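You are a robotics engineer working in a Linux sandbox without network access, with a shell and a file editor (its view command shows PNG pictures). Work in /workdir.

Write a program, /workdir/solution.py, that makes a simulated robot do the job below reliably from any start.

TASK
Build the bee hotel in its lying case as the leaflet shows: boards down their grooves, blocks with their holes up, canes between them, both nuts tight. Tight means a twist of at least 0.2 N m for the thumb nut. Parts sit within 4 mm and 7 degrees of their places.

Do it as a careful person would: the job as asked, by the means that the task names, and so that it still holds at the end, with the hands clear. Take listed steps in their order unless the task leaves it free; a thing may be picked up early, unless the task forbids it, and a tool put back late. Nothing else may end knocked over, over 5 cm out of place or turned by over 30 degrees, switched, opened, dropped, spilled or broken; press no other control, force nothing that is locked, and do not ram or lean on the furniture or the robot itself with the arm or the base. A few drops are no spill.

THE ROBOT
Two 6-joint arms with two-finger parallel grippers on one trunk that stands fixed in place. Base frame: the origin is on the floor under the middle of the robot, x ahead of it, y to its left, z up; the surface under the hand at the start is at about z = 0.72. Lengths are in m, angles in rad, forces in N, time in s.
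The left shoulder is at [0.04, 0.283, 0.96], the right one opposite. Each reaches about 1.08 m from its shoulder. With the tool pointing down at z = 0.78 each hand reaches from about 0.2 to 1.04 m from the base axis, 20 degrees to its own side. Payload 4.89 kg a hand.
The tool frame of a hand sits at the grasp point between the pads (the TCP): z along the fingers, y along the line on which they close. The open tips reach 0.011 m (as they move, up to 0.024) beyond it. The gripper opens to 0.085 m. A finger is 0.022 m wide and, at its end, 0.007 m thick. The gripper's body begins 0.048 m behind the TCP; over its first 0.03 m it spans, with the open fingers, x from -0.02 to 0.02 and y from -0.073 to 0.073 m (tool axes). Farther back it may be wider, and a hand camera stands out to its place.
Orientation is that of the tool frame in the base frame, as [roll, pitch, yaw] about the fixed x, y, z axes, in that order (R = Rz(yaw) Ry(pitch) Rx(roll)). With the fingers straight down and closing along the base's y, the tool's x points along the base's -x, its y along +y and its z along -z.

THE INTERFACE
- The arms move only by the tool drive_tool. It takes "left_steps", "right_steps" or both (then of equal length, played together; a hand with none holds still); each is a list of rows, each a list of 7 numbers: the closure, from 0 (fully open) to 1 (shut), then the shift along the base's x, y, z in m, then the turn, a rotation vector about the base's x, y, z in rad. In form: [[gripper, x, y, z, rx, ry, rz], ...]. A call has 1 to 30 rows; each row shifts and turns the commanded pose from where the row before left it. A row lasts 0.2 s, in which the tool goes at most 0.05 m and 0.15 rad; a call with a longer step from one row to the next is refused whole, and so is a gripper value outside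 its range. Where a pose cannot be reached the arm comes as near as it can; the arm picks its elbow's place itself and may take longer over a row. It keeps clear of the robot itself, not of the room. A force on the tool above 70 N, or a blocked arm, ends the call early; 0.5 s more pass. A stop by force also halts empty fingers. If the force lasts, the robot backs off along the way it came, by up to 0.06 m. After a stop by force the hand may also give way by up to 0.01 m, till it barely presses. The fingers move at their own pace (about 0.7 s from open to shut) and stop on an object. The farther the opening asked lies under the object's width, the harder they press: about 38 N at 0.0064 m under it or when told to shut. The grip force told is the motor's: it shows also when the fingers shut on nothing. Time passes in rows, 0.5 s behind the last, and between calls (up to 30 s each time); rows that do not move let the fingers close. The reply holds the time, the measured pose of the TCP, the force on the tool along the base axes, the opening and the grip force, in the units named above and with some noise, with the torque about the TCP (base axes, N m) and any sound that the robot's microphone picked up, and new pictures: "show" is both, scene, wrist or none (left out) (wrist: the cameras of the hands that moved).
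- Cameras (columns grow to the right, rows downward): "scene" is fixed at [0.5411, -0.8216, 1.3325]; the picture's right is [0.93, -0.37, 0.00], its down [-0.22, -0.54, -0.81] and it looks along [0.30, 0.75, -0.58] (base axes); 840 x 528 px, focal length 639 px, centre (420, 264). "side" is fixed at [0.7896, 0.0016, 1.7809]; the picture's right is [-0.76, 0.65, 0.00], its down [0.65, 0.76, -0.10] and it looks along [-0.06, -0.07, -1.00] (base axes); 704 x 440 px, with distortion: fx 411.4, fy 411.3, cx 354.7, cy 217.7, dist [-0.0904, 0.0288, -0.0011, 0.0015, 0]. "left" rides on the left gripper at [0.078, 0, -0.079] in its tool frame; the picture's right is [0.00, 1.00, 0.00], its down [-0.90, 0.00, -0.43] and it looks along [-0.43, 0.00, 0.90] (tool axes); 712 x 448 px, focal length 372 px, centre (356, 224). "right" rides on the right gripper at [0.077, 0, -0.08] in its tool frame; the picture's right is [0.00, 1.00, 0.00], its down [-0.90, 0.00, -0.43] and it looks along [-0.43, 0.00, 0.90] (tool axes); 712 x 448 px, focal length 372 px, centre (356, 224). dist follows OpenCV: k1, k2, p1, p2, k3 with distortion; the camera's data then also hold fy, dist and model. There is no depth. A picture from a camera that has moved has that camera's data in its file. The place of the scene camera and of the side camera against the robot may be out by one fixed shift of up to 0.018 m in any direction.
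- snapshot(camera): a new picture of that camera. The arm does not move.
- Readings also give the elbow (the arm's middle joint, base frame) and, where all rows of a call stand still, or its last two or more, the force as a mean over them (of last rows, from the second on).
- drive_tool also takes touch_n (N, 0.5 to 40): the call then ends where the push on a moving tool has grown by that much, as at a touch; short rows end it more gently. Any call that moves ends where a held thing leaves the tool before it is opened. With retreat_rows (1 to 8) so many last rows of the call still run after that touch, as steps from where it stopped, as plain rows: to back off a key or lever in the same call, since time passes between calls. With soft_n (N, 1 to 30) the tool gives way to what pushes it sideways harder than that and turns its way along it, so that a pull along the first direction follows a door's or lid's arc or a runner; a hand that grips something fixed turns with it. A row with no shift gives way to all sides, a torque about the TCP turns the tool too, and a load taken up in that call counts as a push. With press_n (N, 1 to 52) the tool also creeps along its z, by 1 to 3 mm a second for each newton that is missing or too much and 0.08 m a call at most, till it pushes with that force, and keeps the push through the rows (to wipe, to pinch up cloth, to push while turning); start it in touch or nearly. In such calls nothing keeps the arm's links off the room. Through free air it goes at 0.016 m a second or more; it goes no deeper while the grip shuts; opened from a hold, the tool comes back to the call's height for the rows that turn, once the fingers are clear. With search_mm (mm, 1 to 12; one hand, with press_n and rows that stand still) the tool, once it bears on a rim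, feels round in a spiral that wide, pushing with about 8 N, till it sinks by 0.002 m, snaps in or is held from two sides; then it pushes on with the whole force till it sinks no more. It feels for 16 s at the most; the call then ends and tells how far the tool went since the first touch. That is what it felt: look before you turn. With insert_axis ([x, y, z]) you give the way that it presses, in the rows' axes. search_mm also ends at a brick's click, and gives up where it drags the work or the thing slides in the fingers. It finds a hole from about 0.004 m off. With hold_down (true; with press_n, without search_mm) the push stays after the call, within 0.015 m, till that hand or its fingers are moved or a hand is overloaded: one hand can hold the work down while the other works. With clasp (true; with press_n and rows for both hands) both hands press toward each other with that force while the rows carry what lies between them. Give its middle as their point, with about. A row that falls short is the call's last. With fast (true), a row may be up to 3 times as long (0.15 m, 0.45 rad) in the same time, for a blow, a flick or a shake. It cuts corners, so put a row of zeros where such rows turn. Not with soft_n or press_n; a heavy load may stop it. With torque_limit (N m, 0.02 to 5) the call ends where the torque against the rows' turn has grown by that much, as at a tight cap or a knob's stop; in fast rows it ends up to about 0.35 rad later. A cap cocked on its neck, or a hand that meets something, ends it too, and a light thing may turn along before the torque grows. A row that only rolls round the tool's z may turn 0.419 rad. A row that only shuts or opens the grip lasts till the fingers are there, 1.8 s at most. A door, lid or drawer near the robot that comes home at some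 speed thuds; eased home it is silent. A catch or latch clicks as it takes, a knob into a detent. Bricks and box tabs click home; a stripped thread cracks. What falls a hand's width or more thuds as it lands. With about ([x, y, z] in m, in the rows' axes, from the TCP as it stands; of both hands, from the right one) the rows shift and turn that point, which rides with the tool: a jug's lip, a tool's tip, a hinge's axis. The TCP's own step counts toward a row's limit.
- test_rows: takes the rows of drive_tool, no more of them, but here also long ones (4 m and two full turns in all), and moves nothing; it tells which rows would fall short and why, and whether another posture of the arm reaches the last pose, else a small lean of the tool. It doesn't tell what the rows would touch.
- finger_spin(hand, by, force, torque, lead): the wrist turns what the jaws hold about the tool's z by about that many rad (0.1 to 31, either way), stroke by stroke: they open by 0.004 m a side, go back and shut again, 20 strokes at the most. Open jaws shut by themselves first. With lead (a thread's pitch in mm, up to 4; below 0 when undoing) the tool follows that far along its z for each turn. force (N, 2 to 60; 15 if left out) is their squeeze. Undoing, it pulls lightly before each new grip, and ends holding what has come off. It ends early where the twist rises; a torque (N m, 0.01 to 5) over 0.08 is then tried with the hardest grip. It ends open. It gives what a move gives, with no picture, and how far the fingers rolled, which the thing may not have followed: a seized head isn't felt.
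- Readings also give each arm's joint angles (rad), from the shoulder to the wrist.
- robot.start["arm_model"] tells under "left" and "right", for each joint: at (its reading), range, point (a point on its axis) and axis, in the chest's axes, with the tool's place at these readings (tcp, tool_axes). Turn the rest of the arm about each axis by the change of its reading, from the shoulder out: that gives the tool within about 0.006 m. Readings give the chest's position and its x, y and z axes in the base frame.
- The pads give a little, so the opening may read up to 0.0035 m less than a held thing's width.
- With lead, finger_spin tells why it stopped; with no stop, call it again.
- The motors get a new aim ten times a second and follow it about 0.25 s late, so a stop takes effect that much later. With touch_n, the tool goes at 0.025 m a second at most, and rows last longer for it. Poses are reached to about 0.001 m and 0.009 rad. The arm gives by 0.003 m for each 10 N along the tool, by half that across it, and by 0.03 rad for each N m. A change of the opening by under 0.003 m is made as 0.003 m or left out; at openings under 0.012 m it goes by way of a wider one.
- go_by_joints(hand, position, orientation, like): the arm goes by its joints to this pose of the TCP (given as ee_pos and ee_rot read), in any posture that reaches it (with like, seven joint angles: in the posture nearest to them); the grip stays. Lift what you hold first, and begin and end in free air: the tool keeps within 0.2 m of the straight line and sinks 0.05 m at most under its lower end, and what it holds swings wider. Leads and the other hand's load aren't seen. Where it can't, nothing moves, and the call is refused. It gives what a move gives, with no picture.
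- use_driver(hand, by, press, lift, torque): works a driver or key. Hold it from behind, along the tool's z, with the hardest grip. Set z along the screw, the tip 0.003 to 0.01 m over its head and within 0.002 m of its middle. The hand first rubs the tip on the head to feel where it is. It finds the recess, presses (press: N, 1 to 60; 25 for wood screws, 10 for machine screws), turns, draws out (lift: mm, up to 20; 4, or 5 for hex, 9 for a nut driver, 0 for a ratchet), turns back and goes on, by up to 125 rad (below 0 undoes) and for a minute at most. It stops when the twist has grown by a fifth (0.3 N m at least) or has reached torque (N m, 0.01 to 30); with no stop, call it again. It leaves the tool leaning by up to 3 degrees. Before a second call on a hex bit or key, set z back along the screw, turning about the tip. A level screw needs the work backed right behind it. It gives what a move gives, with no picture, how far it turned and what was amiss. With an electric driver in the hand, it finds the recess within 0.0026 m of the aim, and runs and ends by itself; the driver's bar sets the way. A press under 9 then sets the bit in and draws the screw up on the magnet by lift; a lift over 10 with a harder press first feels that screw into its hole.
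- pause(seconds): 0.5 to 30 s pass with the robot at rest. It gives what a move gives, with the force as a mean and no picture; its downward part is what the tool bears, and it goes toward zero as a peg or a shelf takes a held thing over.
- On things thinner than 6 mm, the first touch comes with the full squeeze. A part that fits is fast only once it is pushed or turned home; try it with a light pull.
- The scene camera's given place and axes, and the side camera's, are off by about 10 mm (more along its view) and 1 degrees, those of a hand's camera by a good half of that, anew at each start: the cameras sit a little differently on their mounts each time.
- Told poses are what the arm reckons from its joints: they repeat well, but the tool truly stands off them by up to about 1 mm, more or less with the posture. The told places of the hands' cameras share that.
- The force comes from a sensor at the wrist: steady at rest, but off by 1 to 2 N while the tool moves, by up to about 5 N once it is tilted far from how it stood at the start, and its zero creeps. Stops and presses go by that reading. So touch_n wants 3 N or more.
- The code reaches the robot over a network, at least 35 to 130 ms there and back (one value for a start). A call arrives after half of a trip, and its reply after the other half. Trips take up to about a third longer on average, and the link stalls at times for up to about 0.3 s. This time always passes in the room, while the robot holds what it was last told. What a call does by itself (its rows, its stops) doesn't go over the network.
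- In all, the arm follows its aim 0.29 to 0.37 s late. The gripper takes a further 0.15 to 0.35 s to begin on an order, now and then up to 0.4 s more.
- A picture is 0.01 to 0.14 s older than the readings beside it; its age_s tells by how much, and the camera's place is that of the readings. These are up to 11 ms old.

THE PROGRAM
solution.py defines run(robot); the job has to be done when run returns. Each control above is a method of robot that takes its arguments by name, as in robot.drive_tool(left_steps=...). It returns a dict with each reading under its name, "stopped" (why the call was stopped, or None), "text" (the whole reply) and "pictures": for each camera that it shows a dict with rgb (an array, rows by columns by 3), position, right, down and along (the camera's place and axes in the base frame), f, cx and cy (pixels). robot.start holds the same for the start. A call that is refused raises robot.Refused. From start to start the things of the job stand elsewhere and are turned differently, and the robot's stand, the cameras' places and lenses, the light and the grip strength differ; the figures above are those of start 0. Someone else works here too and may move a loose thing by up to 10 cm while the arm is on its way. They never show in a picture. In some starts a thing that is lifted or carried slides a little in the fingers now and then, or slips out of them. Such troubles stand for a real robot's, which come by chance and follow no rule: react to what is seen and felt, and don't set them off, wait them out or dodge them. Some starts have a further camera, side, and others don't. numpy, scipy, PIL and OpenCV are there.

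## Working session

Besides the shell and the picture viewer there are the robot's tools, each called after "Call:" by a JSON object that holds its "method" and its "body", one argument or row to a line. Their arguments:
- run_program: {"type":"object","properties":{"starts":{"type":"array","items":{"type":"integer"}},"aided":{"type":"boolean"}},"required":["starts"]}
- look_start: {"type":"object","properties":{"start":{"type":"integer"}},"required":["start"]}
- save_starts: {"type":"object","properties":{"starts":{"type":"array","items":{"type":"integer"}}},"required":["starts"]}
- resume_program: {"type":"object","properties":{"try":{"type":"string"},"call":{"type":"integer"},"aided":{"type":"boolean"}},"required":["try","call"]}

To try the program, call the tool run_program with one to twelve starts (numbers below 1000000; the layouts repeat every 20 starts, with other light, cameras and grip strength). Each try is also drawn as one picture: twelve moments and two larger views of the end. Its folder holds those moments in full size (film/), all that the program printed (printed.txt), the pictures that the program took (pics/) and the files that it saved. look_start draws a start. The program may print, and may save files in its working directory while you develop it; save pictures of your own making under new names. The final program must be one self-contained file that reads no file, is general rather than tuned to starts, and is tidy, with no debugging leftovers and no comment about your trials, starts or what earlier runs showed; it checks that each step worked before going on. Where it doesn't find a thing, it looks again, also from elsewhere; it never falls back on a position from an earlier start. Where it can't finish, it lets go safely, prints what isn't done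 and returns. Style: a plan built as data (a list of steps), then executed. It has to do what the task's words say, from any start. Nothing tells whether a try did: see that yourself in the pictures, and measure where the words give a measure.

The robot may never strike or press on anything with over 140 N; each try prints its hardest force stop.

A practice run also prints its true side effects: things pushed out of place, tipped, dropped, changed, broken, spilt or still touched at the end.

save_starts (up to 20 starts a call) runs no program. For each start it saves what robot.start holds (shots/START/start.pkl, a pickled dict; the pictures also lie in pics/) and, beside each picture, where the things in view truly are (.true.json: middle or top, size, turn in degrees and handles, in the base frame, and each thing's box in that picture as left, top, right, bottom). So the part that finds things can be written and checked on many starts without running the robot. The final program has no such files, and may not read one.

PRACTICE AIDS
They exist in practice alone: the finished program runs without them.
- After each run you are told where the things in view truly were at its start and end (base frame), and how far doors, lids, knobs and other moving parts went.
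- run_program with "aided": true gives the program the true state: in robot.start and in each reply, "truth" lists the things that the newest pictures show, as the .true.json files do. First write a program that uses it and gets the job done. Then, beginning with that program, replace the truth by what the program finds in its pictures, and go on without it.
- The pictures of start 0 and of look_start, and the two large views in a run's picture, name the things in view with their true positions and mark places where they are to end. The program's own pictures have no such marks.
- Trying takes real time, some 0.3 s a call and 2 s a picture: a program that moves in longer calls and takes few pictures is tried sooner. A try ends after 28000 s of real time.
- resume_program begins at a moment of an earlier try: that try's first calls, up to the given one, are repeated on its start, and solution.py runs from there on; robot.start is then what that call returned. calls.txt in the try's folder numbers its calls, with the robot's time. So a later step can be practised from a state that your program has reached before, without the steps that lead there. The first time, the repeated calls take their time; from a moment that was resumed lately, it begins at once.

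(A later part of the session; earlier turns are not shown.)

```bash
cd /workdir && cat src/00_head.py src/10_shape.py src/15_parts.py
```

```text
"""Builds the bee hotel in its lying case, in the order of the leaflet."""
from collections import namedtuple
from functools import lru_cache

import cv2
import numpy as np
from scipy.spatial.transform import Rotation

MM = 0.001
TABLE = 0.72                      # height of the table top
OPEN = 0.0853                     # widest opening of the fingers
UP = np.array([0.0, 0.0, 1.0])


# ------------------------------------------------------------------------------------------------
# Poses, as 4 x 4 matrices
# ------------------------------------------------------------------------------------------------
def turn(rotation_vector):
    return cv2.Rodrigues(np.asarray(rotation_vector, float))[0]


def frame(rotation=np.eye(3), position=(0, 0, 0)):
    pose = np.eye(4)
    pose[:3, :3], pose[:3, 3] = rotation, position
    return pose


def twist(x):
    return frame(turn(x[3:6]), x[:3])


def flat(x, y, yaw=0.0, z=0.0):
    return frame(turn([0, 0, yaw]), [x, y, z])


def inverse(pose):
    return frame(pose[:3, :3].T, -pose[:3, :3].T @ pose[:3, 3])


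def apply(pose, points):
    return np.asarray(points) @ pose[:3, :3].T + pose[:3, 3]


def shifted(pose, shift):
    return frame(pose[:3, :3], pose[:3, 3] + shift)


def raised(pose, height):
    return shifted(pose, height * UP)


def heading(pose):
    return np.arctan2(pose[1, 0], pose[0, 0])


def rotation_between(start, end):
    return Rotation.from_matrix(end[:3, :3] @ start[:3, :3].T).as_rotvec()


def unit(vector):
    return np.asarray(vector, float) / (np.linalg.norm(vector) + 1e-12)


def wrap(angle):
    return (angle + np.pi) % (2 * np.pi) - np.pi


# ------------------------------------------------------------------------------------------------
# Shapes
# ------------------------------------------------------------------------------------------------
class Shape:
    """Convex solids, which hide and block, and the edges that show in a picture. Sizes are in mm."""

    def __init__(self, spacing=2.5):
        self.spacing = spacing
        self.points, self.tangents = np.zeros((2, 0, 3))
        self.solids, self.barrels = [], []

    @property
    def length(self):
        return max(len(self.points), 1)

    def add(self, points, tangents):
        self.points = np.r_[self.points, np.asarray(points) * MM]
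        self.tangents = np.r_[self.tangents, np.broadcast_to(tangents, np.shape(points))]

    def line(self, start, end, count=None):
        start, end = np.array(start, float), np.array(end, float)
        count = count or max(2, round(np.linalg.norm(end - start) / self.spacing))
        self.add(start + (end - start) * np.linspace(0, 1, count + 2)[1:-1, None], unit(end - start))

    def path(self, corners, z, closed=False):
        for start, end in zip(corners, [*corners[1:], corners[0]] if closed else corners[1:]):
            self.line((*start, z), (*end, z))

    def circle(self, x, y, z, radius, count=None):
        angles = np.linspace(0, 2 * np.pi, count or max(8, round(2 * np.pi * radius / self.spacing)), False)
        cos, sin, zero = np.cos(angles), np.sin(angles), 0 * angles
        self.add(np.c_[x + radius * cos, y + radius * sin, z + zero], np.c_[-sin, cos, zero])

    def prism(self, corners, low, high):
        """A solid over a convex polygon, kept as the planes of its faces and as its corners."""
        corners = np.array(corners, float) * MM
        normals = (np.roll(corners, -1, 0) - corners)[:, ::-1] * [1, -1]
        normals *= np.sign(((corners - corners.mean(0)) * normals).sum(1, keepdims=True))
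        normals /= np.linalg.norm(normals, axis=1, keepdims=True)
        self.solids.append((np.r_[np.c_[normals, np.zeros(len(normals))], [UP, -UP]],
                            np.r_[(normals * corners).sum(1), high * MM, -low * MM],
                            np.array([(*corner, z * MM) for corner in corners for z in (low, high)])))

    def box(self, x0, x1, y0, y1, low, high):
        self.prism([(x0, y0), (x1, y0), (x1, y1), (x0, y1)], low, high)

    def cylinder(self, x, y, radius, low, high, flanks=True):
        angles = np.linspace(0, 2 * np.pi, 12, False)
        self.prism(np.c_[x + radius * np.cos(angles), y + radius * np.sin(angles)], low, high)
        if flanks:
            self.barrels.append((np.array([x, y]) * MM, radius * MM, np.arange(low + 3, high - 1, 4.0) * MM))

    def outline(self, eye):
        """All edge points with their directions, the flanks of cylinders as seen from `eye`."""
        points, tangents = [self.points], [self.tangents]
        for axis, radius, heights in self.barrels:
            offset = eye[:2] - axis
            if np.linalg.norm(offset) > 1.5 * radius:
                for side in (-1, 1):
                    angle = np.arctan2(offset[1], offset[0]) + side * np.arccos(radius / np.linalg.norm(offset))
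                    flank = axis + radius * np.array([np.cos(angle), np.sin(angle)])
                    points.append(np.c_[np.tile(flank, (len(heights), 1)), heights])
                    tangents.append(np.tile(UP, (len(heights), 1)))
        return np.concatenate(points), np.concatenate(tangents)

    def hides(self, points, eye):
        hidden = np.zeros(len(points), bool)
        for normals, levels, _ in self.solids:
            outside = points @ normals.T - levels + 0.15 * MM
            rate = (eye - points) @ normals.T
            crossing = -outside / np.where(np.abs(rate) < 1e-9, 1e-9, rate)
            enter = np.where(rate <= -1e-9, crossing, 0).max(1)
            leave = np.where(rate > -1e-9, crossing, 1).min(1)
            hidden |= np.maximum(enter, 0) < leave
        return hidden

    def distance(self, points):
        """About how far each point is outside the shape; below zero inside it."""
        return np.min([(points @ normals.T - levels).max(1) for normals, levels, _ in self.solids], 0)


def rectangle(length, width):
    return [(x * length / 2, y * width / 2) for x, y in ((-1, -1), (1, -1), (1, 1), (-1, 1))]


def tip_reach(gap):
    """How far the finger tips stand beyond the TCP at this opening."""
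    return 0.0238 - 0.0572 + np.sqrt(0.0572 ** 2 - (gap / 2 - 0.006) ** 2)


@lru_cache(None)
def finger_shape(gap):
    """The fingers in the tool frame, a little oversized, for what they hide."""
    shape, half, tip = Shape(), gap / 2 / MM, tip_reach(gap) / MM
    for side in (-1, 1):
        shape.box(-12, 12, side * half, side * (half + 9), tip - 40, tip + 1.5)
        shape.box(-13, 13, side * (half + 3), side * (half + 16), tip - 40, tip - 4)
        shape.box(-17, 17, side * (half + 1), side * (half + 33), tip - 56, tip - 35)
        shape.box(-22, 22, side * (0.8 * half + 2), side * 80, tip - 95, tip - 50)
    return shape


# ------------------------------------------------------------------------------------------------
# The kit. Each shape stands on z = 0; the case has its bottom wall's inner face at y = 0.
# ------------------------------------------------------------------------------------------------
FLOOR, WALL, ROOF, POST, STUD = 8.0, 58.0, 65.0, 50.2, 68.5     # heights in the case, mm
ROOF_HALF = [(0, 190.2), (115.25, 95.35), (107.75, 86.25), (0, 175.7)]
TIMBER_HOLES = [(x, y) for x in (-15, 0, 15) for y in (-9, 9)]
CLAY_HOLES = [(x, y) for x in (-16.5, -5.5, 5.5, 16.5) for y in (-11, 0, 11)]


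def mirrored(corners, side):
    return [(side * x, y) for x, y in corners]


def ring(radius, count=12):
    return [(radius * np.cos(angle), radius * np.sin(angle)) for angle in np.linspace(0, 2 * np.pi, count, False)]


def case_shape():
    shape = Shape()
    shape.path([(-96.9, 90), (-96.9, -11.8), (96.9, -11.8), (96.9, 90)], WALL)
    shape.path([(-25.6, 0), (25.6, 0)], WALL)
    shape.box(-97, 97, -12, -5, 0, WALL)
    shape.box(-25.5, 25.5, -12, 0, 0, WALL)
    shape.prism([(-85, 0), (85, 0), (85, 100), (0, 175), (-85, 100)], 0, FLOOR)
    shape.circle(0, 162.1, POST + 0.2, 6.1)
    shape.cylinder(0, 162, 5.8, 0, POST, False)
    for side in (-1, 1):
        shape.path(mirrored([(25.6, 0), (25.6, -5), (34.4, -5), (34.4, 0), (85, 0), (85, 78.55), (90, 78.55),
                             (90, 91.5), (85, 91.5), (85, 99.6)], side), WALL)
        shape.path(mirrored(ROOF_HALF, side), ROOF)
        shape.prism(mirrored(ROOF_HALF, side), 0, ROOF)
        for x, y in mirrored([(25.6, 0), (34.4, 0), (85, 78.55), (85, 91.5)], side):
            shape.line((x, y, WALL - 30), (x, y, WALL), 6)
        for x0, x1, y0, y1 in (90, 97, -12, 97), (85, 97, 0, 78.5), (85, 90, 91.5, 99.6), (34.5, 97, -12, 0):
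            shape.box(side * x0, side * x1, y0, y1, 0, WALL)
        shape.circle(side * 42, 110.05, POST + 0.2, 7)
        shape.circle(side * 42, 110.05, STUD, 2.1)
        shape.cylinder(side * 42, 110, 6.5, 0, POST, False)
        shape.cylinder(side * 42, 110, 2.3, POST, STUD - 0.5, False)
    return shape


def board_shape(length, thickness, grooves=()):
    shape, corners = Shape(), rectangle(length, thickness)
    near = -thickness / 2
    notches = [corner for x in grooves for corner in
               ((x - 4.45, near), (x - 4.45, near + 5), (x + 4.45, near + 5), (x + 4.45, near))]
    shape.path([corners[0], *notches, *corners[1:]], 49.8, True)
    for side in (-1, 1):
        shape.line((side * length / 2, near, 49.8), (side * length / 2, -near, 49.8), round(length / 7))
        shape.line((side * length / 2, near, 0), (side * length / 2, -near, 0), 5)
        shape.line((-length / 2, side * near, 0), (length / 2, side * near, 0), round(length / 4))
    for start, end in zip(notches, notches[1:]):
        if abs(start[0] - end[0]) < 10:
            shape.line((*start, 49.8), (*end, 49.8), 6)
    for x, y in [*corners, *(corner for corner in notches if corner[1] == near)]:
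        shape.line((x, y, 15), (x, y, 49), 8)
    shape.box(-length / 2, length / 2, near + 5, -near, 0, 49.8)
    ends = [corners[0][0], *(x for x, y in notches if y == near), corners[1][0]]
    for x0, x1 in zip(ends[::2], ends[1::2]):
        shape.box(x0, x1, near, -near, 0, 49.8)
    return shape


def rack_shape():
    """The rack, in the frame of the shelf that stands in it."""
    shape = Shape()
    shape.box(-105, 105, -61, 14, -5, 15)
    return shape


def block_shape(holes, radius):
    shape = Shape()
    shape.path(rectangle(49.5, 38.2), 63.4, True)
    shape.path(rectangle(48.8, 37.4), 0, True)
    for x, y in rectangle(49.0, 37.6):
        shape.line((x, y, 2), (x, y, 62), 14)
    for x, y in holes:
        shape.circle(x, y, 64.2, radius)
    shape.prism(rectangle(49.0, 37.6), 0, 63.5)
    return shape


def cane_shape():
    shape = Shape(2.0)
    shape.circle(0, 0, 66.2, 7.7)
    shape.circle(0, 0, 65.5, 12.0)
    shape.circle(0, 0, 0, 12.0)
    shape.cylinder(0, 0, 12.2, 0, 65.5)
    return shape


def gable_shape():
    shape, corners = Shape(), [(0, 61.2), (81.1, -5.9), (81.1, -16.6), (-81.1, -16.6), (-81.1, -5.9)]
    lug = [(14, -4), (14, 8), (-14, 8), (-14, -4)]
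    shape.path(corners, 8.2, True)
    shape.path([(3.75, 14.2), (3.75, 43.8), (-3.75, 43.8), (-3.75, 14.2)], 8.2, True)
    shape.path(lug, 25.7, True)
    for side in (-1, 1):
        shape.circle(side * 42, 0, 8.2, 3.5, 16)
    shape.prism(corners, 0, 8)
    shape.prism(lug, 8, 25.6)
    return shape


def nut_shape():
    shape = Shape()
    for z, radius in (24, 12.15), (22.6, 13), (13.6, 13):
        shape.circle(0, 0, z, radius, 36)
    for z in 2.35, 0:
        shape.circle(0, 0, z, 8.4, 24)
    shape.cylinder(0, 0, 13, 13.6, 22.6)
    for radius, low, high in (12.15, 22.6, 23.9), (5.5, 2.35, 13.6), (8.4, 0, 2.35):
        shape.cylinder(0, 0, radius, low, high, False)
    return shape


class Kind:
    """A kind of thing. Its upper face, at `level`, has `tone` at the points `face` and is dark at `holes`.

    `period` is the turn after which it looks the same (0 if it is round), `foot` how high it stands.
    """

    def __init__(self, name, shape, level, tone, face, holes=(), period=2 * np.pi, foot=0.0):
        self.name, self.shape, self.period = name, shape, period
        self.level, self.foot, self.tone = level * MM, foot * MM, np.array(tone)
        self.face, self.holes = (np.array([(x, y, level) for x, y in points]).reshape(-1, 3) * MM
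                                 for points in (face, holes))
        corners = np.concatenate([solid[2] for solid in shape.solids])
        self.height, self.radius = corners[:, 2].max(), np.linalg.norm(corners[:, :2], axis=1).max()

    def likeness(self, tones):
        spread = np.array([0.07, 0.11, 0.35]) + 0.2 * np.abs(self.tone)
        return np.exp(-0.5 * (((tones - self.tone) / spread) ** 2).sum(-1))


CASE = Kind("case", case_shape(), ROOF, (-0.44, 0.0, -0.28),
            [(side * 111.5 * k, 183 - 92 * k) for side in (-1, 1) for k in np.linspace(0.05, 0.95, 16)])
SHELF = Kind("shelf", board_shape(177.6, 11.9, (-30, 30)), 49.8, (0.05, 0.1, 0.0),
             [(x, 2) for x in range(-84, 85, 8)], foot=5)
DIVIDER = Kind("divider", board_shape(87.5, 8.0), 49.8, (0.05, 0.1, 0.0),
               [(x, 0) for x in range(-40, 41, 5)], period=np.pi, foot=5)
TIMBER = Kind("timber block", block_shape(TIMBER_HOLES, 3.6), 63.8, (-0.02, 0.0, 0.1),
              [(x, y) for x in (-21, -7.5, 7.5, 21) for y in (-14, 0, 14)], TIMBER_HOLES, np.pi)
CLAY = Kind("clay block", block_shape(CLAY_HOLES, 2.7), 63.8, (0.48, 0.03, -0.4),
            [(x, y) for x in (-21, -11, 0, 11, 21) for y in (-5.5, 5.5)], CLAY_HOLES, np.pi)
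CANE = Kind("cane", cane_shape(), 66, (-0.03, 0.13, 0.05), ring(10), ring(3, 6), 0)
GABLE = Kind("gable", gable_shape(), 8.2, (0.0, 0.52, -0.1),
             [(side * x, y) for side in (-1, 1) for x, y in ((65, -8), (52, 6), (28, -10), (28, 20), (12, 38))],
             [(0, y) for y in (24, 29, 34)])
NUT = Kind("nut", nut_shape(), 23.8, (0.05, 0.52, -0.2), ring(8) + ring(3, 4), period=0)
RACK = Kind("rack", rack_shape(), 15, (0.0, 0.0, 0.0), [])
COUNTS = {CLAY: 2, TIMBER: 2, CANE: 6, GABLE: 1, NUT: 2, SHELF: 1, DIVIDER: 2}


class Thing:
    """A thing of some kind and where it was last seen."""

    def __init__(self, kind, pose, quality=0.0):
        self.kind, self.pose, self.quality = kind, pose, quality

    @property
    def solid(self):
        return self.kind.shape, self.pose

    @property
    def position(self):
        return self.pose[:3, 3]
```

```bash
cd /workdir && cat src/20_vision.py src/25_match.py src/40_arm.py src/45_grips.py
```

```text
# ------------------------------------------------------------------------------------------------
# Pictures and the fitting of shapes to them
# ------------------------------------------------------------------------------------------------
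def told_pose(picture):
    u, _, v = np.linalg.svd(np.c_[picture["right"], picture["down"], picture["along"]])
    return frame(u @ v, picture["position"])


class Camera:
    """What is learnt about a hand camera: how far it sits off its told place, and the table's tone in it."""

    def __init__(self):
        self.mount, self.table_tone, self.to_tool = np.zeros(6), np.zeros(3, np.float32), np.eye(4)
        self.centred = False


class View:
    """One picture of a hand camera. Its tones are red over green, green over blue and brightness, as logs."""

    def __init__(self, picture, camera, gap):
        self.f = picture["f"]
        self.centre = np.array([picture["cx"], picture["cy"]]) - 0.5
        self.told = told_pose(picture)
        self.camera, self.tool, self.gap = camera, self.told @ camera.to_tool, gap
        red, green, blue = cv2.split(np.log(np.asarray(picture["rgb"], np.float32)[..., :3] + 20))
        self.tones = cv2.GaussianBlur(cv2.merge([red - green, green - blue, (red + green + blue) / 3]), (0, 0), 0.7)

    def pose(self, mount=None):
        return self.told @ twist(self.camera.mount if mount is None else mount)

    def project(self, points, camera=None):
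        camera = self.pose() if camera is None else camera
        local = (points - camera[:3, 3]) @ camera[:3, :3]
        return local[..., :2] / np.maximum(local[..., 2:], 1e-3) * self.f + self.centre

    def on_level(self, pixels, z):
        """Where the rays of these pixels meet the level z."""
        camera = self.pose()
        rays = (np.asarray(pixels, float) - self.centre) / self.f
        rays = rays @ camera[:3, :2].T + camera[:3, 2]
        return camera[:3, 3] + rays * (z - camera[2, 3]) / np.minimum(rays[..., 2:], -1e-3)

    def inside(self, pixels, border=3):
        height, width = self.tones.shape[:2]
        return ((pixels >= border) & (pixels < [width - border, height - border])).all(-1)

    def clear(self):
        """1 where the picture isn't taken up by the fingers, else 0."""
        mask = np.ones(self.tones.shape[:2], np.float32)
        eye = self.pose()
        for _, _, corners in finger_shape(round(self.gap, 3)).solids:
            corners = apply(self.tool, corners)
            if ((corners - eye[:3, 3]) @ eye[:3, 2]).min() > 0.005:
                cv2.fillConvexPoly(mask, cv2.convexHull(self.project(corners).astype(np.int32)), 0)
        return mask

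    def sees(self, points, things):
        """Which points are in the picture and hidden neither by the things nor by the fingers."""
        eye = self.pose()[:3, 3]
        seen = self.inside(self.project(points))
        for shape, pose in [*things, (finger_shape(round(self.gap, 3)), self.tool)]:
            if seen.any():
                back = inverse(pose)
                seen[seen] = ~shape.hides(apply(back, points[seen]), apply(back, eye))
        return seen

    def tones_at(self, pixels):
        """The tones at these pixels, against that of the table."""
        return sample(self.tones, pixels) - self.camera.table_tone


def sample(image, pixels):
    flat = pixels.reshape(-1, pixels.shape[-2], 2).astype(np.float32)
    values = cv2.remap(image, flat[..., 0], flat[..., 1], cv2.INTER_LINEAR, borderMode=cv2.BORDER_REPLICATE)
    return values.reshape(pixels.shape[:-1] + image.shape[2:])


class Edges:
    """The edges found in a picture near those that a shape would show at a pose."""

    def __init__(self, view, shape, pose, others, reach):
        points, tangents = shape.outline(apply(inverse(pose), view.pose()[:3, 3]))
        world = apply(pose, points)
        seen = view.sees(world, [(shape, pose), *others])
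        self.view, self.points, self.share = view, points[seen], seen.sum() / shape.length
        pixels = view.project(world[seen])
        along = view.project(world[seen] + 1e-4 * tangents[seen] @ pose[:3, :3].T) - pixels
        along /= np.linalg.norm(along, axis=1, keepdims=True) + 1e-9
        self.normals = along[:, ::-1] * [1, -1]
        self.strength, self.offsets, self.targets = np.zeros((3, len(pixels)))
        if not len(pixels):
            return
        steps = np.arange(-reach - 1, reach + 1.01, 0.5)
        across = pixels[:, None] + steps[:, None] * self.normals[:, None]
        profile = sum(sample(view.tones, across + k * along[:, None]) for k in (-1.2, 0, 1.2)) / 3
        slope = np.linalg.norm(profile[:, 2:] - profile[:, :-2], axis=2)
        before, middle, after = slope[:, :-2], slope[:, 1:-1], slope[:, 2:]
        peaks = np.where((middle >= before) & (middle > after), middle, 0)
        best = (np.sqrt(peaks) * np.exp(-0.5 * (steps[2:-2] / reach) ** 2)).argmax(1)
        at = np.arange(len(best)), best
        shift = 0.25 * (before[at] - after[at]) / np.minimum(before[at] - 2 * middle[at] + after[at], -1e-6)
        self.offsets = steps[2:-2][best] + np.clip(shift, -0.25, 0.25)
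        self.targets = (pixels * self.normals).sum(1) + self.offsets
        self.strength = np.clip((peaks[at] - 0.009) / 0.035, 0, 1)

    def misfit(self, pose, mount=None):
        pixels = self.view.project(apply(pose, self.points), self.view.pose(mount))
        return (pixels * self.normals).sum(1) - self.targets

    def support(self):
        """The share of the visible outline that lies on an edge of the picture."""
        if len(self.points) < 12:
            return 0.0
        return float(np.mean(self.strength * np.exp(-0.5 * (self.offsets / 1.0) ** 2)))


def robust_solve(misfit, x, weights, spread, scale):
    """Least squares that disregards outliers; `spread` is how far each unknown may be from zero."""
    x, spread = np.array(x, float), np.asarray(spread, float)
    for _ in range(3):
        residual = misfit(x)
        jacobian = np.stack([(misfit(x + 1e-5 * e) - residual) / 1e-5 for e in np.eye(len(x))], 1)
        weighted = jacobian.T * weights / (1 + (residual / scale) ** 2) ** 2
        normal = weighted @ jacobian + np.diag(spread ** -2.0)
        x -= np.linalg.solve(normal, weighted @ residual + x / spread ** 2)
    return x


def on_table(pose, x):
    """A pose shifted by x[0], x[1] and turned about the vertical by x[2]."""
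    return frame(turn([0, 0, x[2]]) @ pose[:3, :3], pose[:3, 3] + [x[0], x[1], 0])


def fit(shape, pose, views, others=(), reaches=(6, 4, 2.5, 1.5), vary=on_table, spread=(0.02, 0.02, 0.5)):
    """Moves a shape onto the edges of the pictures. Returns its pose, its support and the share seen."""
    x = np.zeros(len(spread))
    for reach in reaches:
        found = [Edges(view, shape, vary(pose, x), others, reach) for view in views]
        weights = np.concatenate([edges.strength for edges in found])
        if len(weights) < 12:
            return pose, 0.0, 0.0
        x = robust_solve(lambda y: np.concatenate([edges.misfit(vary(pose, y)) for edges in found]),
                         x, weights, spread, 0.6 * reach)
    found = [Edges(view, shape, vary(pose, x), others, 2) for view in views]
    shares = np.array([edges.share for edges in found])
    support = np.dot([edges.support() for edges in found], shares) / max(shares.sum(), 1e-6)
    return vary(pose, x), support, shares.max()


def darkness(tones):
    return np.clip((-tones[..., 2] - 0.4) / 0.4, 0, 1)


class TopView:
    """A picture redrawn as seen from above at one height, with the direction of its edges."""

    def __init__(self, view, z, step, centre=None, radius=0.0):
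        height, width = view.tones.shape[:2]
        corners = view.on_level([(0, 0), (width, 0), (0, height), (width, height)], z)[:, :2]
        if centre is None:
            centre, radius = view.pose()[:2, 3], 0.42
        low = np.maximum(corners.min(0), np.array(centre[:2]) - radius)
        high = np.maximum(np.minimum(corners.max(0), np.array(centre[:2]) + radius), low + 4 * step)
        self.origin, self.step = low, step
        xs, ys = np.meshgrid(np.arange(low[0], high[0], step), np.arange(low[1], high[1], step))
        pixels = view.project(np.dstack([xs, ys, np.full_like(xs, z)]))
        self.valid = (view.inside(pixels) * sample(view.clear(), pixels)).astype(np.float32)
        self.tones = view.tones_at(pixels)
        smooth = cv2.GaussianBlur(self.tones, (0, 0), 0.6)
        dx, dy = (cv2.Sobel(smooth, cv2.CV_32F, k, 1 - k) / 8 for k in (1, 0))
        cos, sin = (dx * dx - dy * dy).sum(2), 2 * (dx * dy).sum(2)
        power = np.hypot(cos, sin) + 1e-9
        weight = np.clip((np.sqrt(power) - 0.007) / 0.03, 0, 1) * self.valid / power
        self.edges = [cos * weight, sin * weight]

    def mean_at(self, image, points, weights=1.0):
        """For each cell, the mean of the image over a pattern of points laid around that cell."""
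        cells = np.round(points[:, :2] / self.step).astype(int)
        low = np.minimum(cells.min(0), 0)
        kernel = np.zeros((np.maximum(cells.max(0), 0) - low + 1)[::-1], np.float32)
        np.add.at(kernel, tuple((cells - low).T[::-1]), weights / len(points))
        return cv2.filter2D(image, -1, kernel, anchor=tuple(map(int, -low)), borderType=cv2.BORDER_CONSTANT)

    def matches(self, kind, yaws, least):
        """Peaks (score, x, y, yaw) where the outline of a kind's top meets edges, with the right tones inside."""
        top = np.abs(kind.shape.points[:, 2] - kind.level) < 1 * MM
        points, tangents = kind.shape.points[top], kind.shape.tangents[top]
        likeness = (kind.likeness(self.tones) * self.valid).astype(np.float32)
        dark = darkness(self.tones) * self.valid
        if likeness.sum() * self.step ** 2 < 1e-4:
            return []
        best, best_yaw = np.zeros((2,) + likeness.shape, np.float32)
        for yaw in yaws:
            spin = turn([0, 0, yaw]).T
            normal = 2 * (np.arctan2(tangents[:, 1], tangents[:, 0]) + yaw) + np.pi
            score = (self.mean_at(self.edges[0], points @ spin, np.cos(normal))
                     + self.mean_at(self.edges[1], points @ spin, np.sin(normal)))
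            score *= self.mean_at(likeness, kind.face @ spin)
            if len(kind.holes):
                score *= self.mean_at(dark, kind.holes @ spin)
            best_yaw[score > best] = yaw
            best = np.maximum(best, score)
        rows, columns = np.nonzero((best > least) & (best >= cv2.dilate(best, np.ones((9, 9)))))
        return sorted(((best[r, c], *(self.origin + np.array([c, r]) * self.step), best_yaw[r, c])
                       for r, c in zip(rows, columns)), reverse=True)


def tone_match(kind, pose, view, others=()):
    """How well the picture has the tones of a kind's upper face at a pose, from 0 to 1."""
    match = 1.0
    for points, test in (kind.face, kind.likeness), (kind.holes, darkness):
        world = apply(pose, points + 0.5 * MM * UP)
        world = world[view.sees(world, [(kind.shape, pose), *others])]
        if len(world):
            match *= test(view.tones_at(view.project(world))).mean()
    return match


def judge(kind, pose, views, others=(), **options):
    """Fits a thing to the pictures, starting at a pose. Its quality tells how sure it is that it is there."""
    pose, support, share = fit(kind.shape, pose, views, others, **options)
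    tones = max(tone_match(kind, pose, view, others) for view in views)
    return Thing(kind, pose, support * min(1.0, tones / 0.5) * min(1.0, share / 0.4))


def spot(kind, view, centre=None, radius=0.0, others=()):
    """The things of a kind that a picture seems to show, the surest first."""
    step = 0.0016 if kind.radius < 0.06 else 0.0026
    top = TopView(view, TABLE + kind.foot + kind.level, step, centre, radius + kind.radius)
    yaws = np.arange(0, kind.period, 1.8 * step / kind.radius) if kind.period else [0.0]
    found = [judge(kind, flat(x, y, yaw, TABLE + kind.foot), [view], others)
             for _, x, y, yaw in top.matches(kind, yaws, 0.08)[:10]]
    return sorted(found, key=lambda thing: -thing.quality)


# ------------------------------------------------------------------------------------------------
# The arms
# ------------------------------------------------------------------------------------------------
FINGERS_DOWN = np.diag([-1.0, 1.0, -1.0])     # the tool's axes with the camera toward the robot


def tool_pose(position, yaw=0.0, lean=(0, 0, 0)):
    return frame(turn(lean) @ turn([0, 0, yaw]) @ FINGERS_DOWN, position)


def lean_and_yaw(tool):
    axis = np.cross(-UP, tool[:3, 2])
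    lean = unit(axis) * np.arctan2(np.linalg.norm(axis), -tool[2, 2])
    return lean, heading(turn(-lean) @ tool[:3, :3] @ FINGERS_DOWN)


class Arm:
    """One arm with its hand and camera. `pose` is the tool's measured pose; the next move counts from `aim`."""

    LINKS = (0.425, 0.3922)       # upper arm and forearm
    WRIST = (0.1333, 0.0997, 0.2422)   # sideways, outward and along the tool
    ROLL_LIMIT = 2.98

    def __init__(self, robot, name):
        self.robot, self.name = robot, name
        self.side = 1 if name == "left" else -1
        self.root = np.array(robot.start["chest position"]) + robot.start["arm_model"][name]["point"][0]
        self.camera = Camera()
        self.opening = OPEN
        self.read(robot.start)
        if name in robot.start["pictures"]:
            self.camera.to_tool = inverse(told_pose(robot.start["pictures"][name])) @ self.pose

    def read(self, reply):
        self.aim = self.pose = frame(Rotation.from_euler("xyz", reply[self.name + "_ee_rot"]).as_matrix(),
                                     reply[self.name + "_ee_pos"])
        self.gap = reply[self.name + "_finger_gap"]
        self.squeeze = reply[self.name + "_grip_force"]
        self.force = np.array(reply[self.name + "_force"])
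        self.torque = np.array(reply[self.name + "_wrist_torque"])
        self.stopped = reply["stopped"]
        self.text = reply["text"]

    def posture(self, tool):
        """For a pose of the tool: the reach left over, the last joint's angle and the forearm's end."""
        sideways, outward, along = self.WRIST
        wrist = tool[:3, 3] - along * tool[:3, 2] - self.root
        bearing = np.arctan2(wrist[1], wrist[0]) + self.side * np.arcsin(
            min(1.0, sideways / np.hypot(wrist[0], wrist[1])))
        left = np.array([-np.sin(bearing), np.cos(bearing), 0.0])
        out = unit(np.cross(tool[:3, 2], left))
        end = wrist - outward * out + self.side * sideways * left
        roll = np.arctan2(np.cross(-out, tool[:3, 0]) @ -tool[:3, 2], -out @ tool[:3, 0])
        return sum(self.LINKS) - np.linalg.norm(end), roll, end + self.root

    def reaches(self, tool):
        spare, roll, _ = self.posture(tool)
        return spare > 0.006 and abs(roll) < self.ROLL_LIMIT

    def within_reach(self, tool):
        """The pose, drawn back toward the shoulder as far as the reach calls for."""
        spare, _, end = self.posture(tool)
        return shifted(tool, unit((end - self.root) * [1, 1, 0]) * 1.1 * min(0.0, spare - 0.007))

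    def between(self, start, end, step, turn_step):
        """Poses from start to end; the hand rolls the way that its last joint allows."""
        (lean0, yaw0), (lean1, yaw1) = lean_and_yaw(start), lean_and_yaw(end)
        roll = self.posture(end)[1] - self.posture(start)[1]
        spin = roll + wrap(yaw1 - yaw0 - roll)
        count = int(np.ceil(max(np.linalg.norm(end[:3, 3] - start[:3, 3]) / step,
                                (abs(spin) + np.linalg.norm(lean1 - lean0)) / turn_step, 1e-3)))
        return [tool_pose(start[:3, 3] + k * (end[:3, 3] - start[:3, 3]), yaw0 + k * spin,
                          lean0 + k * (lean1 - lean0)) for k in np.linspace(0, 1, count + 1)[1:]]

    def drive(self, poses, **options):
        """Takes the tool through these poses, one a row. Returns whether it went all the way."""
        closure = float(np.clip(1 - self.opening / OPEN, 0, 1))
        for first in range(0, len(poses), 30):
            way = [self.aim, *poses[first:first + 30]]
            rows = [[closure, *map(float, b[:3, 3] - a[:3, 3]), *map(float, rotation_between(a, b))]
                    for a, b in zip(way, way[1:])]
            self.read(self.robot.drive_tool(**{self.name + "_steps": rows}, **options))
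            if self.stopped or "short" in self.text:
                return False
            if "press_n" not in options:
                self.aim = way[-1]
        return True

    def trim(self):
        """Lets the next move count from where the tool truly rests. Turns within the wrist's play are let be."""
        rotation = self.aim[:3, :3] if np.linalg.norm(rotation_between(self.aim, self.pose)) < 0.009 else self.pose[:3, :3]
        ahead = np.array([0, 0, 0.05])
        self.aim = frame(rotation, apply(self.pose, ahead) - rotation @ ahead)

    def move(self, *targets, step=0.04, rest=0, **options):
        poses = [self.aim]
        for target in targets:
            poses += self.between(poses[-1], target, step, 0.135)
        return self.drive(poses[1:] + [poses[-1]] * rest, **options)

    def set_fingers(self, opening):
        self.opening = opening
        self.drive([self.aim])

    def spin(self, angle, torque, pitch):
        """Turns what is between the fingers, following its thread. Returns the robot's account of it."""
        self.read(self.robot.finger_spin(hand=self.name, by=float(angle), torque=torque, lead=pitch / MM))
        self.opening = self.gap
        return self.text

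    def look(self):
        view = View(self.robot.snapshot(camera=self.name)["pictures"][self.name], self.camera, self.gap)
        self.pose = view.tool
        self.trim()
        return view

    def viewpoint(self, point, yaw, height, offset=(0.02, 0.0)):
        """A pose from which the camera sees the point, leaning as far as the reach calls for."""
        upright = tool_pose(point, yaw) @ frame(position=(-offset[0], -offset[1], -height))
        axis = unit(np.cross(-UP, np.array(point) - self.root))
        for angle in np.arange(0, 0.7, 0.03):
            pose = frame(turn(angle * axis), point) @ frame(position=-np.array(point)) @ upright
            if self.posture(pose)[0] > 0.012:
                break
        return pose


# ------------------------------------------------------------------------------------------------
# Grips
# ------------------------------------------------------------------------------------------------
Grip = namedtuple("Grip", "hold width lean cost")     # hold: the tool's pose in the frame of the part


def make_grip(tips, yaw, lean, width, cost=0.0):
    """The fingers' tips at a point of the part, the tool leaning about the line on which they close."""
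    lean, width = np.radians(lean), width * MM
    hold = (flat(tips[0] * MM, tips[1] * MM, yaw, tips[2] * MM) @ frame(turn([0, lean, 0]) @ FINGERS_DOWN)
            @ frame(position=(0, 0, -tip_reach(width))))
    return Grip(hold, width, abs(lean), 4 * abs(lean) + cost)


def board_grips(thickness, offsets):
    """Grips at some offsets toward the camera's side, the first being that from which it sees the board best."""
    return [make_grip((-x * np.cos(yaw), 0, 28 - abs(lean) / 8), yaw, lean, thickness, abs(x - offsets[0]) / 30)
            for x in offsets for yaw in (0, np.pi) for lean in range(-35, 36, 5)]


SMALL_LEANS = (0, -8, 8, -16, 16, -24, 24, -32, 32)
BLOCK_GRIPS = [make_grip((0, 0, 52 - abs(lean) / 3), yaw, lean, width)
               for yaw, width in ((np.pi / 2, 49), (0, 37.6)) for lean in SMALL_LEANS]
GRIPS = {
    SHELF: board_grips(12, (20, 45, 60, 0, -20, -45)),
    DIVIDER: board_grips(8, (-6, -16, 6, 18)),
    TIMBER: BLOCK_GRIPS,
    CLAY: BLOCK_GRIPS,
    CANE: [make_grip((0, 0, 56 - abs(lean) / 3), 0, lean, 24.5) for lean in SMALL_LEANS],
    GABLE: [make_grip((0, 2, 11 + abs(lean) / 6), yaw, lean, width)
            for yaw, width in ((0, 12), (np.pi, 12), (np.pi / 2, 28), (-np.pi / 2, 28)) for lean in SMALL_LEANS],
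    NUT: [make_grip((0, 0, 16 - abs(lean) / 5), 0, lean, 26) for lean in SMALL_LEANS],
}


@lru_cache(None)
def hand_points(gap):
    """Points on the outside of the fingers, the gripper's body and its cameras, in the tool frame."""
    half, tip = gap / 2 / MM, tip_reach(gap) / MM
    rows = [(11, half, tip), (11, half + 3.5, tip), (11, half + 7, tip), (11, half + 10, tip - 3),
            (11, half + 13, tip - 6), (11, half + 13, tip - 18), (11, half + 14, tip - 30),
            (14, half + 27, tip - 42), (17, half + 33, tip - 56), (20, 15, -48), (20, 45, -48), (20, 70, -62),
            (40, 40, -90), (40, 0, -90)]
    points = [(x, side * y, z) for width, y, z in rows for x in np.linspace(-width, width, 5) for side in (-1, 1)]
    points += [(x, y, z) for x, z in ((65, -80), (84, -72), (104, -82), (-58, -80)) for y in (-22, 0, 22)]
    return np.array(points) * MM


def clearance(tool, gap, things):
    """How far the hand stays from the table and from the things."""
    points = apply(tool, hand_points(round(gap, 4)))
    least = 5 * (points[:, 2].min() - TABLE)
    for thing in things:
        if np.linalg.norm(thing.position - tool[:3, 3]) < thing.kind.radius + 0.17:
            least = min(least, thing.kind.shape.distance(apply(inverse(thing.pose), points)).min())
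    return least


def alike(kind, pose):
    """The poses at which a thing of this kind takes up the same room as at this one."""
    return [pose @ flat(0, 0, yaw) for yaw in np.arange(0, 6.28, kind.period or np.pi / 12)]
```

```bash
cd /workdir && cat src/50_bench.py src/55_choice.py
```

```text
# ------------------------------------------------------------------------------------------------
# What is known about the table
# ------------------------------------------------------------------------------------------------
SURE = 0.62                       # the quality from which a thing counts as seen
RISES = np.linspace(-0.027, 0.027, 19)    # how much too high or too low an uncalibrated camera may sit


def freely(pose, x):
    return pose @ twist(x)


def overlap(a, b):
    """Whether two things would stand in each other's place."""
    points = apply(inverse(b.pose) @ a.pose, a.kind.face)
    points[:, 2] = 4 * MM
    return b.kind.shape.distance(points).min() < 1 * MM


def footprint_gap(thing, others):
    """About how far the others stand from a thing."""
    corners = [apply(other.pose, solid[2]) for other in others for solid in other.kind.shape.solids]
    points = apply(inverse(thing.pose), np.concatenate(corners))
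    points[:, 2] = 4 * MM
    return thing.kind.shape.distance(points).min()


def sight_case(case, view, rises):
    """The case's edges in a picture of a camera that may sit too high or too low by one of `rises`, or None."""
    top = TopView(view, TABLE + CASE.level, 0.002, case[:3, 3], 0.26)
    found = top.matches(CASE, heading(case) + np.radians(np.arange(-6, 7, 1.5)), 0.1)
    tries = []
    for pose in [case, *(flat(x, y, yaw, TABLE) for _, x, y, yaw in found[:1])]:
        ray = apply(pose, [0, 0.183, CASE.level]) - view.pose()[:3, 3]
        tries += [fit(CASE.shape, shifted(pose, ray * rise / ray[2]), [view], (), (6, 4, 2.5), freely, [0.01] * 6)
                  for rise in rises]
    pose, support, share = fit(CASE.shape, max(tries, key=lambda result: result[1])[0], [view], (),
                               (3, 2, 1.5), freely, [0.01] * 3 + [0.03] * 3)
    return Edges(view, CASE.shape, pose, (), 1.5) if support > 0.72 and share > 0.3 else None


def calibrate(camera, case, views):
    """Finds how the camera sits on its mount from pictures of the case. Returns the case's pose and the support."""
    def adjusted(sightings, scales):
        x = np.r_[camera.mount, 0, 0, 0]
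        for scale in scales:
            x = robust_solve(lambda y: np.concatenate([e.misfit(on_table(case, y[6:]), y[:6]) for e in sightings]), x,
                             np.concatenate([e.strength for e in sightings]), [0.01] * 5 + [0.02] * 3 + [0.1], scale)
        camera.mount = x[:6]
        return on_table(case, x[6:])

    sighted = {}
    for view in views * 2:
        if view not in sighted:
            edges = sight_case(case, view, [0] if sighted else RISES)
            if edges is not None:
                sighted[view] = edges
                case = adjusted(sighted.values(), (100, 10, 2))
    if len(sighted) < 4:
        return case, 0.0
    for reach in 3, 2, 1.5:
        sightings = [Edges(view, CASE.shape, case, (), reach) for view in views]
        case = adjusted(sightings, [0.6 * reach])
    return case, sorted(edges.support() for edges in sightings)[1]


def table_tone(views):
    points = np.array([(x, y, TABLE) for x in np.arange(0.48, 0.85, 0.01) for y in np.arange(-0.55, 0.33, 0.01)])
    pixels = [view.project(points) for view in views]
    return np.median(np.concatenate([sample(view.tones, p[view.inside(p)]) for view, p in zip(views, pixels)]), 0)


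def table_side(views, side):
    """How far out the table's top is seen to go on the left (side 1) or on the right (side -1)."""
    xs = np.arange(0.5, 0.95, 0.01)
    for y in np.arange(0.3, 0.8, 0.005):
        points, likeness = np.c_[xs, np.full_like(xs, side * y), np.full_like(xs, TABLE)], []
        for view in views:
            pixels = view.project(points[view.sees(points, [])])
            if len(pixels):
                likeness.extend(np.abs(view.tones_at(pixels)[:, :2]).max(1) < 0.09)
        if len(likeness) < 10 or np.mean(likeness) < 0.3:
            break
    return side * y


class Bench:
    """The case, the parts built into it (posed in its frame) and the things that stand about."""

    def __init__(self):
        self.case, self.rack = None, None
        self.loose, self.built = [], {}
        self.sides = [-0.6, 0.35]
        self.lost, self.hints = None, []      # a part that went missing; what may be parts but wasn't seen well

    def contents(self):
        return [Thing(part.kind, self.case.pose @ part.pose) for part in self.built.values()]

    def things(self, *but):
        known = [self.case, self.rack, *self.loose, *self.contents()]
        return [thing for thing in known if thing is not None and thing not in but]

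    def solids(self, *but):
        return [thing.solid for thing in self.things(self.rack, *but)]

    def in_rack(self):
        return [thing for thing in self.loose if thing.position[2] > TABLE + 0.003]

    def carry_height(self):
        """The height at which a carried part's foot passes over everything."""
        return max(thing.position[2] + thing.kind.height for thing in self.things()) + 0.012

    def on_table(self, position, margin=0.0):
        return 0.3 + margin < position[0] < 1.12 and self.sides[0] + margin < position[1] < self.sides[1] - margin

    def take_stock(self, kind, views, centre=None, radius=0.0):
        """Notes the things of a kind that the pictures show and that are not known yet. Returns them."""
        missing = COUNTS[kind] - sum(thing.kind is kind for thing in self.things())
        found = [thing for view in views for thing in spot(kind, view, centre, radius, self.solids())]
        new, self.hints = [], []
        for thing in sorted(found, key=lambda thing: -thing.quality):
            if (len(new) < missing and thing.quality > SURE / 2 and self.on_table(thing.position, -0.03)
                    and not any(overlap(thing, other) for other in self.things(self.rack) + self.hints)):
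                if thing.quality > SURE:
                    self.loose.append(thing)
                    new.append(thing)
                else:
                    self.hints.append(thing)
        return new

    def find_case(self, views):
        """Finds the case in pictures of a camera that needn't be calibrated yet."""
        found = [(thing, view) for view in views for thing in spot(CASE, view)[:3]]
        for thing, view in sorted(found, key=lambda pair: -pair[0].quality)[:8]:
            if sight_case(thing.pose, view, RISES) is not None:
                self.case = thing
                return True
        return False

    def track_case(self, view, held=()):
        """Brings the case's pose up to date from a close picture. Returns whether it was seen."""
        level = flat(*self.case.position[:2], heading(self.case.pose), TABLE)
        for attempt in range(2):
            others = [*(thing.solid for thing in held), *self.solids(self.case)]
            pose, support, share = fit(CASE.shape, level, [view], others, (8, 5, 3))
            pose, support, share = fit(CASE.shape, pose, [view], others, (3, 2, 1.5), freely,
                                       [0.005] * 2 + [0.0005] * 3 + [0.05])
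            if support > SURE and share > 0.15:
                self.case = Thing(CASE, pose, support)
                return True
            found = spot(CASE, view, level[:3, 3], 0.13, [thing.solid for thing in held])
            if not found:
                break
            level = found[0].pose
        return False

    def track(self, thing, view):
        """Brings a loose thing's pose up to date. One that isn't in its place is forgotten and looked for nearby."""
        others, spread = self.solids(thing), (0.02, 0.02, 0.5 if thing.kind.period else 1e-4)
        fits = [fit(thing.kind.shape, thing.pose @ flat(x * MM, y * MM), [view], others, (4, 3, 2), spread=spread)
                for x, y in ((0, 0), (0, 2), (0, -2), (0, 4.5), (0, -4.5), (3.5, 0), (-3.5, 0))]
        pose = max(fits, key=lambda result: result[1])[0]
        pose, support, share = fit(thing.kind.shape, pose, [view], others, (5, 3, 2), spread=spread)
        if support > SURE - 0.07 and share > 0.2:
            thing.pose, thing.quality = pose, support
            return True
        self.loose.remove(thing)
        if not self.take_stock(thing.kind, [view], thing.position, 0.14):
            self.lost = thing
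        return False

    def height_of(self, label, views):
        """How far above its seat the pictures show a built part, or None if they don't show it there."""
        part = self.built[label]
        others = [(other.kind.shape, self.case.pose @ other.pose) for other in self.built.values() if other is not part]
        slack = 1e-5 if part.kind is NUT else 0.0003
        found = [judge(part.kind, raised(self.case.pose @ part.pose, height * MM), views, [self.case.solid, *others],
                       reaches=(3, 2, 1.5), vary=freely, spread=[slack, slack, 0.003, 1e-5, 1e-5, 30 * slack])
                 for height in (0, 3, 6, 10, 14, 19, 25, 32, 40, 50)]
        best = max(found, key=lambda thing: thing.quality)
        self.dev = [round(thing.quality, 2) for thing in found], (inverse(self.case.pose @ part.pose) @ best.pose)
        return (inverse(self.case.pose @ part.pose) @ best.pose)[2, 3] if best.quality > 0.2 else None


# ------------------------------------------------------------------------------------------------
# Choosing the arm, the grip and the way round
# ------------------------------------------------------------------------------------------------
PARKING = {"left": (0.38, 0.27, 1.0), "right": (0.45, -0.45, 1.0)}
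Choice = namedtuple("Choice", "cost arm thing grip pick place")
NO_CHOICE = Choice(np.inf, *[None] * 5)


def first(option):
    return option[0]


class Chooser:
    """Weighs the ways to take a thing and to put it somewhere. A way that won't do costs infinitely much."""

    def __init__(self, arms, bench):
        self.arms, self.bench = arms, bench

    def effort(self, arm, tool, lift):
        """How awkward a pose is for an arm, with the way up from it."""
        cost = 0.0
        for pose in tool, raised(tool, lift):
            spare, roll, forearm = arm.posture(pose)
            if not arm.reaches(pose) or arm.side * (forearm[1] - self.bench.sides[arm.side > 0]) > 0.045:
                return np.inf
            cost += 0.02 * roll ** 2 + max(0.0, 0.02 - spare) * 10
        across = arm.side * (tool[1, 3] - PARKING["right" if arm.side > 0 else "left"][1])
        return cost if across > 0.15 else np.inf

    def viewpoints(self, point):
        """Arms and poses for looks at a place from different sides, the easiest first."""
        point, chosen = np.array([point[0], point[1], TABLE + 0.04]), []
        options = [(arm, yaw, arm.viewpoint(point, yaw, 0.14, (0.03, 0.0)))
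                   for arm in self.arms for yaw in np.arange(-3, 3.1, 0.5)]
        costs = [self.effort(arm, pose, 0.0) - arm.side * point[1] for arm, _, pose in options]
        for cost, (arm, yaw, pose) in sorted(zip(costs, options), key=first):
            if cost < np.inf and all(abs(wrap(yaw - other[1])) > 1.6 for other in chosen):
                chosen.append((arm, yaw, pose))
        return [(arm, pose) for arm, _, pose in chosen]

    def best_pick(self, arm, thing, grip, others):
        """The cost of taking a thing from among the others, and the one of its like poses that the grip goes with."""
        options = [(np.inf, None)]
        for pose in alike(thing.kind, thing.pose):
            tool = pose @ grip.hold
            cost = self.effort(arm, tool, 0.025)
            if cost < np.inf:
                room = clearance(tool, grip.width + 0.016, others)
                options.append((cost + max(0.0, 0.012 - room) * 60 if room > 0.002 else np.inf, pose))
        return min(options, key=first)

    def drop_height(self, tool, grip, most=0.013):
        """How far above its seat a part has to be let go for the fingers to stay clear."""
        things = [self.bench.case, *self.bench.contents()]
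        for height in np.arange(0, most + 0.0005, 0.001):
            if min(clearance(raised(tool, height), grip.width + more, things) for more in (0, 0.006)) > 0.0008:
                return height
        return np.inf

    def best_place(self, arm, kind, grip, seat):
        options = [(np.inf, None)]
        for pose in alike(kind, seat):
            tool = self.bench.case.pose @ pose @ grip.hold
            cost = self.effort(arm, tool, self.bench.carry_height() - TABLE - pose[2, 3])
            if cost < np.inf:
                options.append((cost + 50 * self.drop_height(tool, grip, 0.013 * (kind is CANE)), pose))
        return min(options, key=first)

    def to_seat(self, step, things, but=()):
        """The easiest way to take one of the things to the step's seat. Things on the left are used up first."""
        best = NO_CHOICE
        for grip in sorted(filter(step.suits, GRIPS[step.kind]), key=lambda grip: grip.cost):
            for arm in self.arms:
                if grip.cost - 1 > best.cost:
                    return best
                place_cost, place = self.best_place(arm, step.kind, grip, step.seat)
                for thing in things if place_cost < np.inf else ():
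                    pick_cost, pick = self.best_pick(arm, thing, grip, self.bench.things(thing, *but))
                    cost = grip.cost + place_cost + pick_cost - 2 * thing.position[1]
                    if cost < best.cost:
                        best = Choice(cost, arm, thing, grip, pick, place)
        return best

    def to_lift(self, things):
        """The easiest way to take up one of the things."""
        best = NO_CHOICE
        for thing in things:
            for grip in sorted(GRIPS[thing.kind], key=lambda grip: grip.cost):
                for arm in self.arms if grip.cost < best.cost else ():
                    cost, pick = self.best_pick(arm, thing, grip, self.bench.things(thing))
                    if grip.cost + cost < best.cost:
                        best = Choice(grip.cost + cost, arm, thing, grip, pick, None)
        return best

    def free_place(self, arm, kind, grip, step=None):
        """A pose on the bare table at which this arm can put a part down, and from which the step can be done."""
        others, options = self.bench.things(), []
        for x in np.arange(0.5, 0.81, 0.03):
            for y in np.arange(-0.42, 0.28, 0.03):
                point = np.array([(x, y, TABLE + 0.004)])
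                room = min(thing.kind.shape.distance(apply(inverse(thing.pose), point))[0] for thing in others)
                cost = np.hypot(x - 0.6, y - 0.03 * arm.side) + 8 * max(0.0, kind.radius + 0.06 - room)
                if room > kind.radius + 0.012:
                    options.append((cost, x, y))
        for _, x, y in sorted(options)[:25]:
            poses = [flat(x, y, yaw, TABLE) for yaw in np.arange(0, 6.28, np.pi / 6)]
            ways = sorted(((self.effort(arm, pose @ grip.hold, 0.09), pose) for pose in poses
                           if clearance(pose @ grip.hold, grip.width + 0.016, others) > 0.006), key=first)
            for cost, pose in ways[:6]:
                if cost < np.inf and (step is None or self.to_seat(step, [Thing(kind, pose)]).cost < np.inf):
                    return pose
        return None

    def rack_motion(self, step, handle):
        """A small shift and turn of the rack, by the board `handle`, after which the step can be done."""
        bench, boards = self.bench, self.bench.in_rack()
        toward = -np.sign(bench.rack.pose[0, 1]) * bench.rack.pose[:3, 1]
        middle = apply(bench.rack.pose, (0, -0.024, 0))
        best, others = (np.inf, None), bench.things(bench.rack, *boards)
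        for distance in 0.0, 0.012, 0.024, 0.036:
            for angle in 0.0, -0.12, 0.12, -0.24, 0.24, -0.36, 0.36:
                motion = frame(turn(angle * UP), middle + distance * toward) @ frame(position=-middle)
                room = footprint_gap(Thing(RACK, motion @ bench.rack.pose), others)
                if room > 0.003 and handle.arm.reaches(motion @ handle.pick @ handle.grip.hold):
                    moved = [Thing(board.kind, motion @ board.pose) for board in boards if board.kind is step.kind]
                    cost = self.to_seat(step, moved, [bench.rack, *boards]).cost
                    best = min(best, (cost + 20 * distance + abs(angle) + max(0, 0.012 - room) * 80, motion), key=first)
        return best[1]
```

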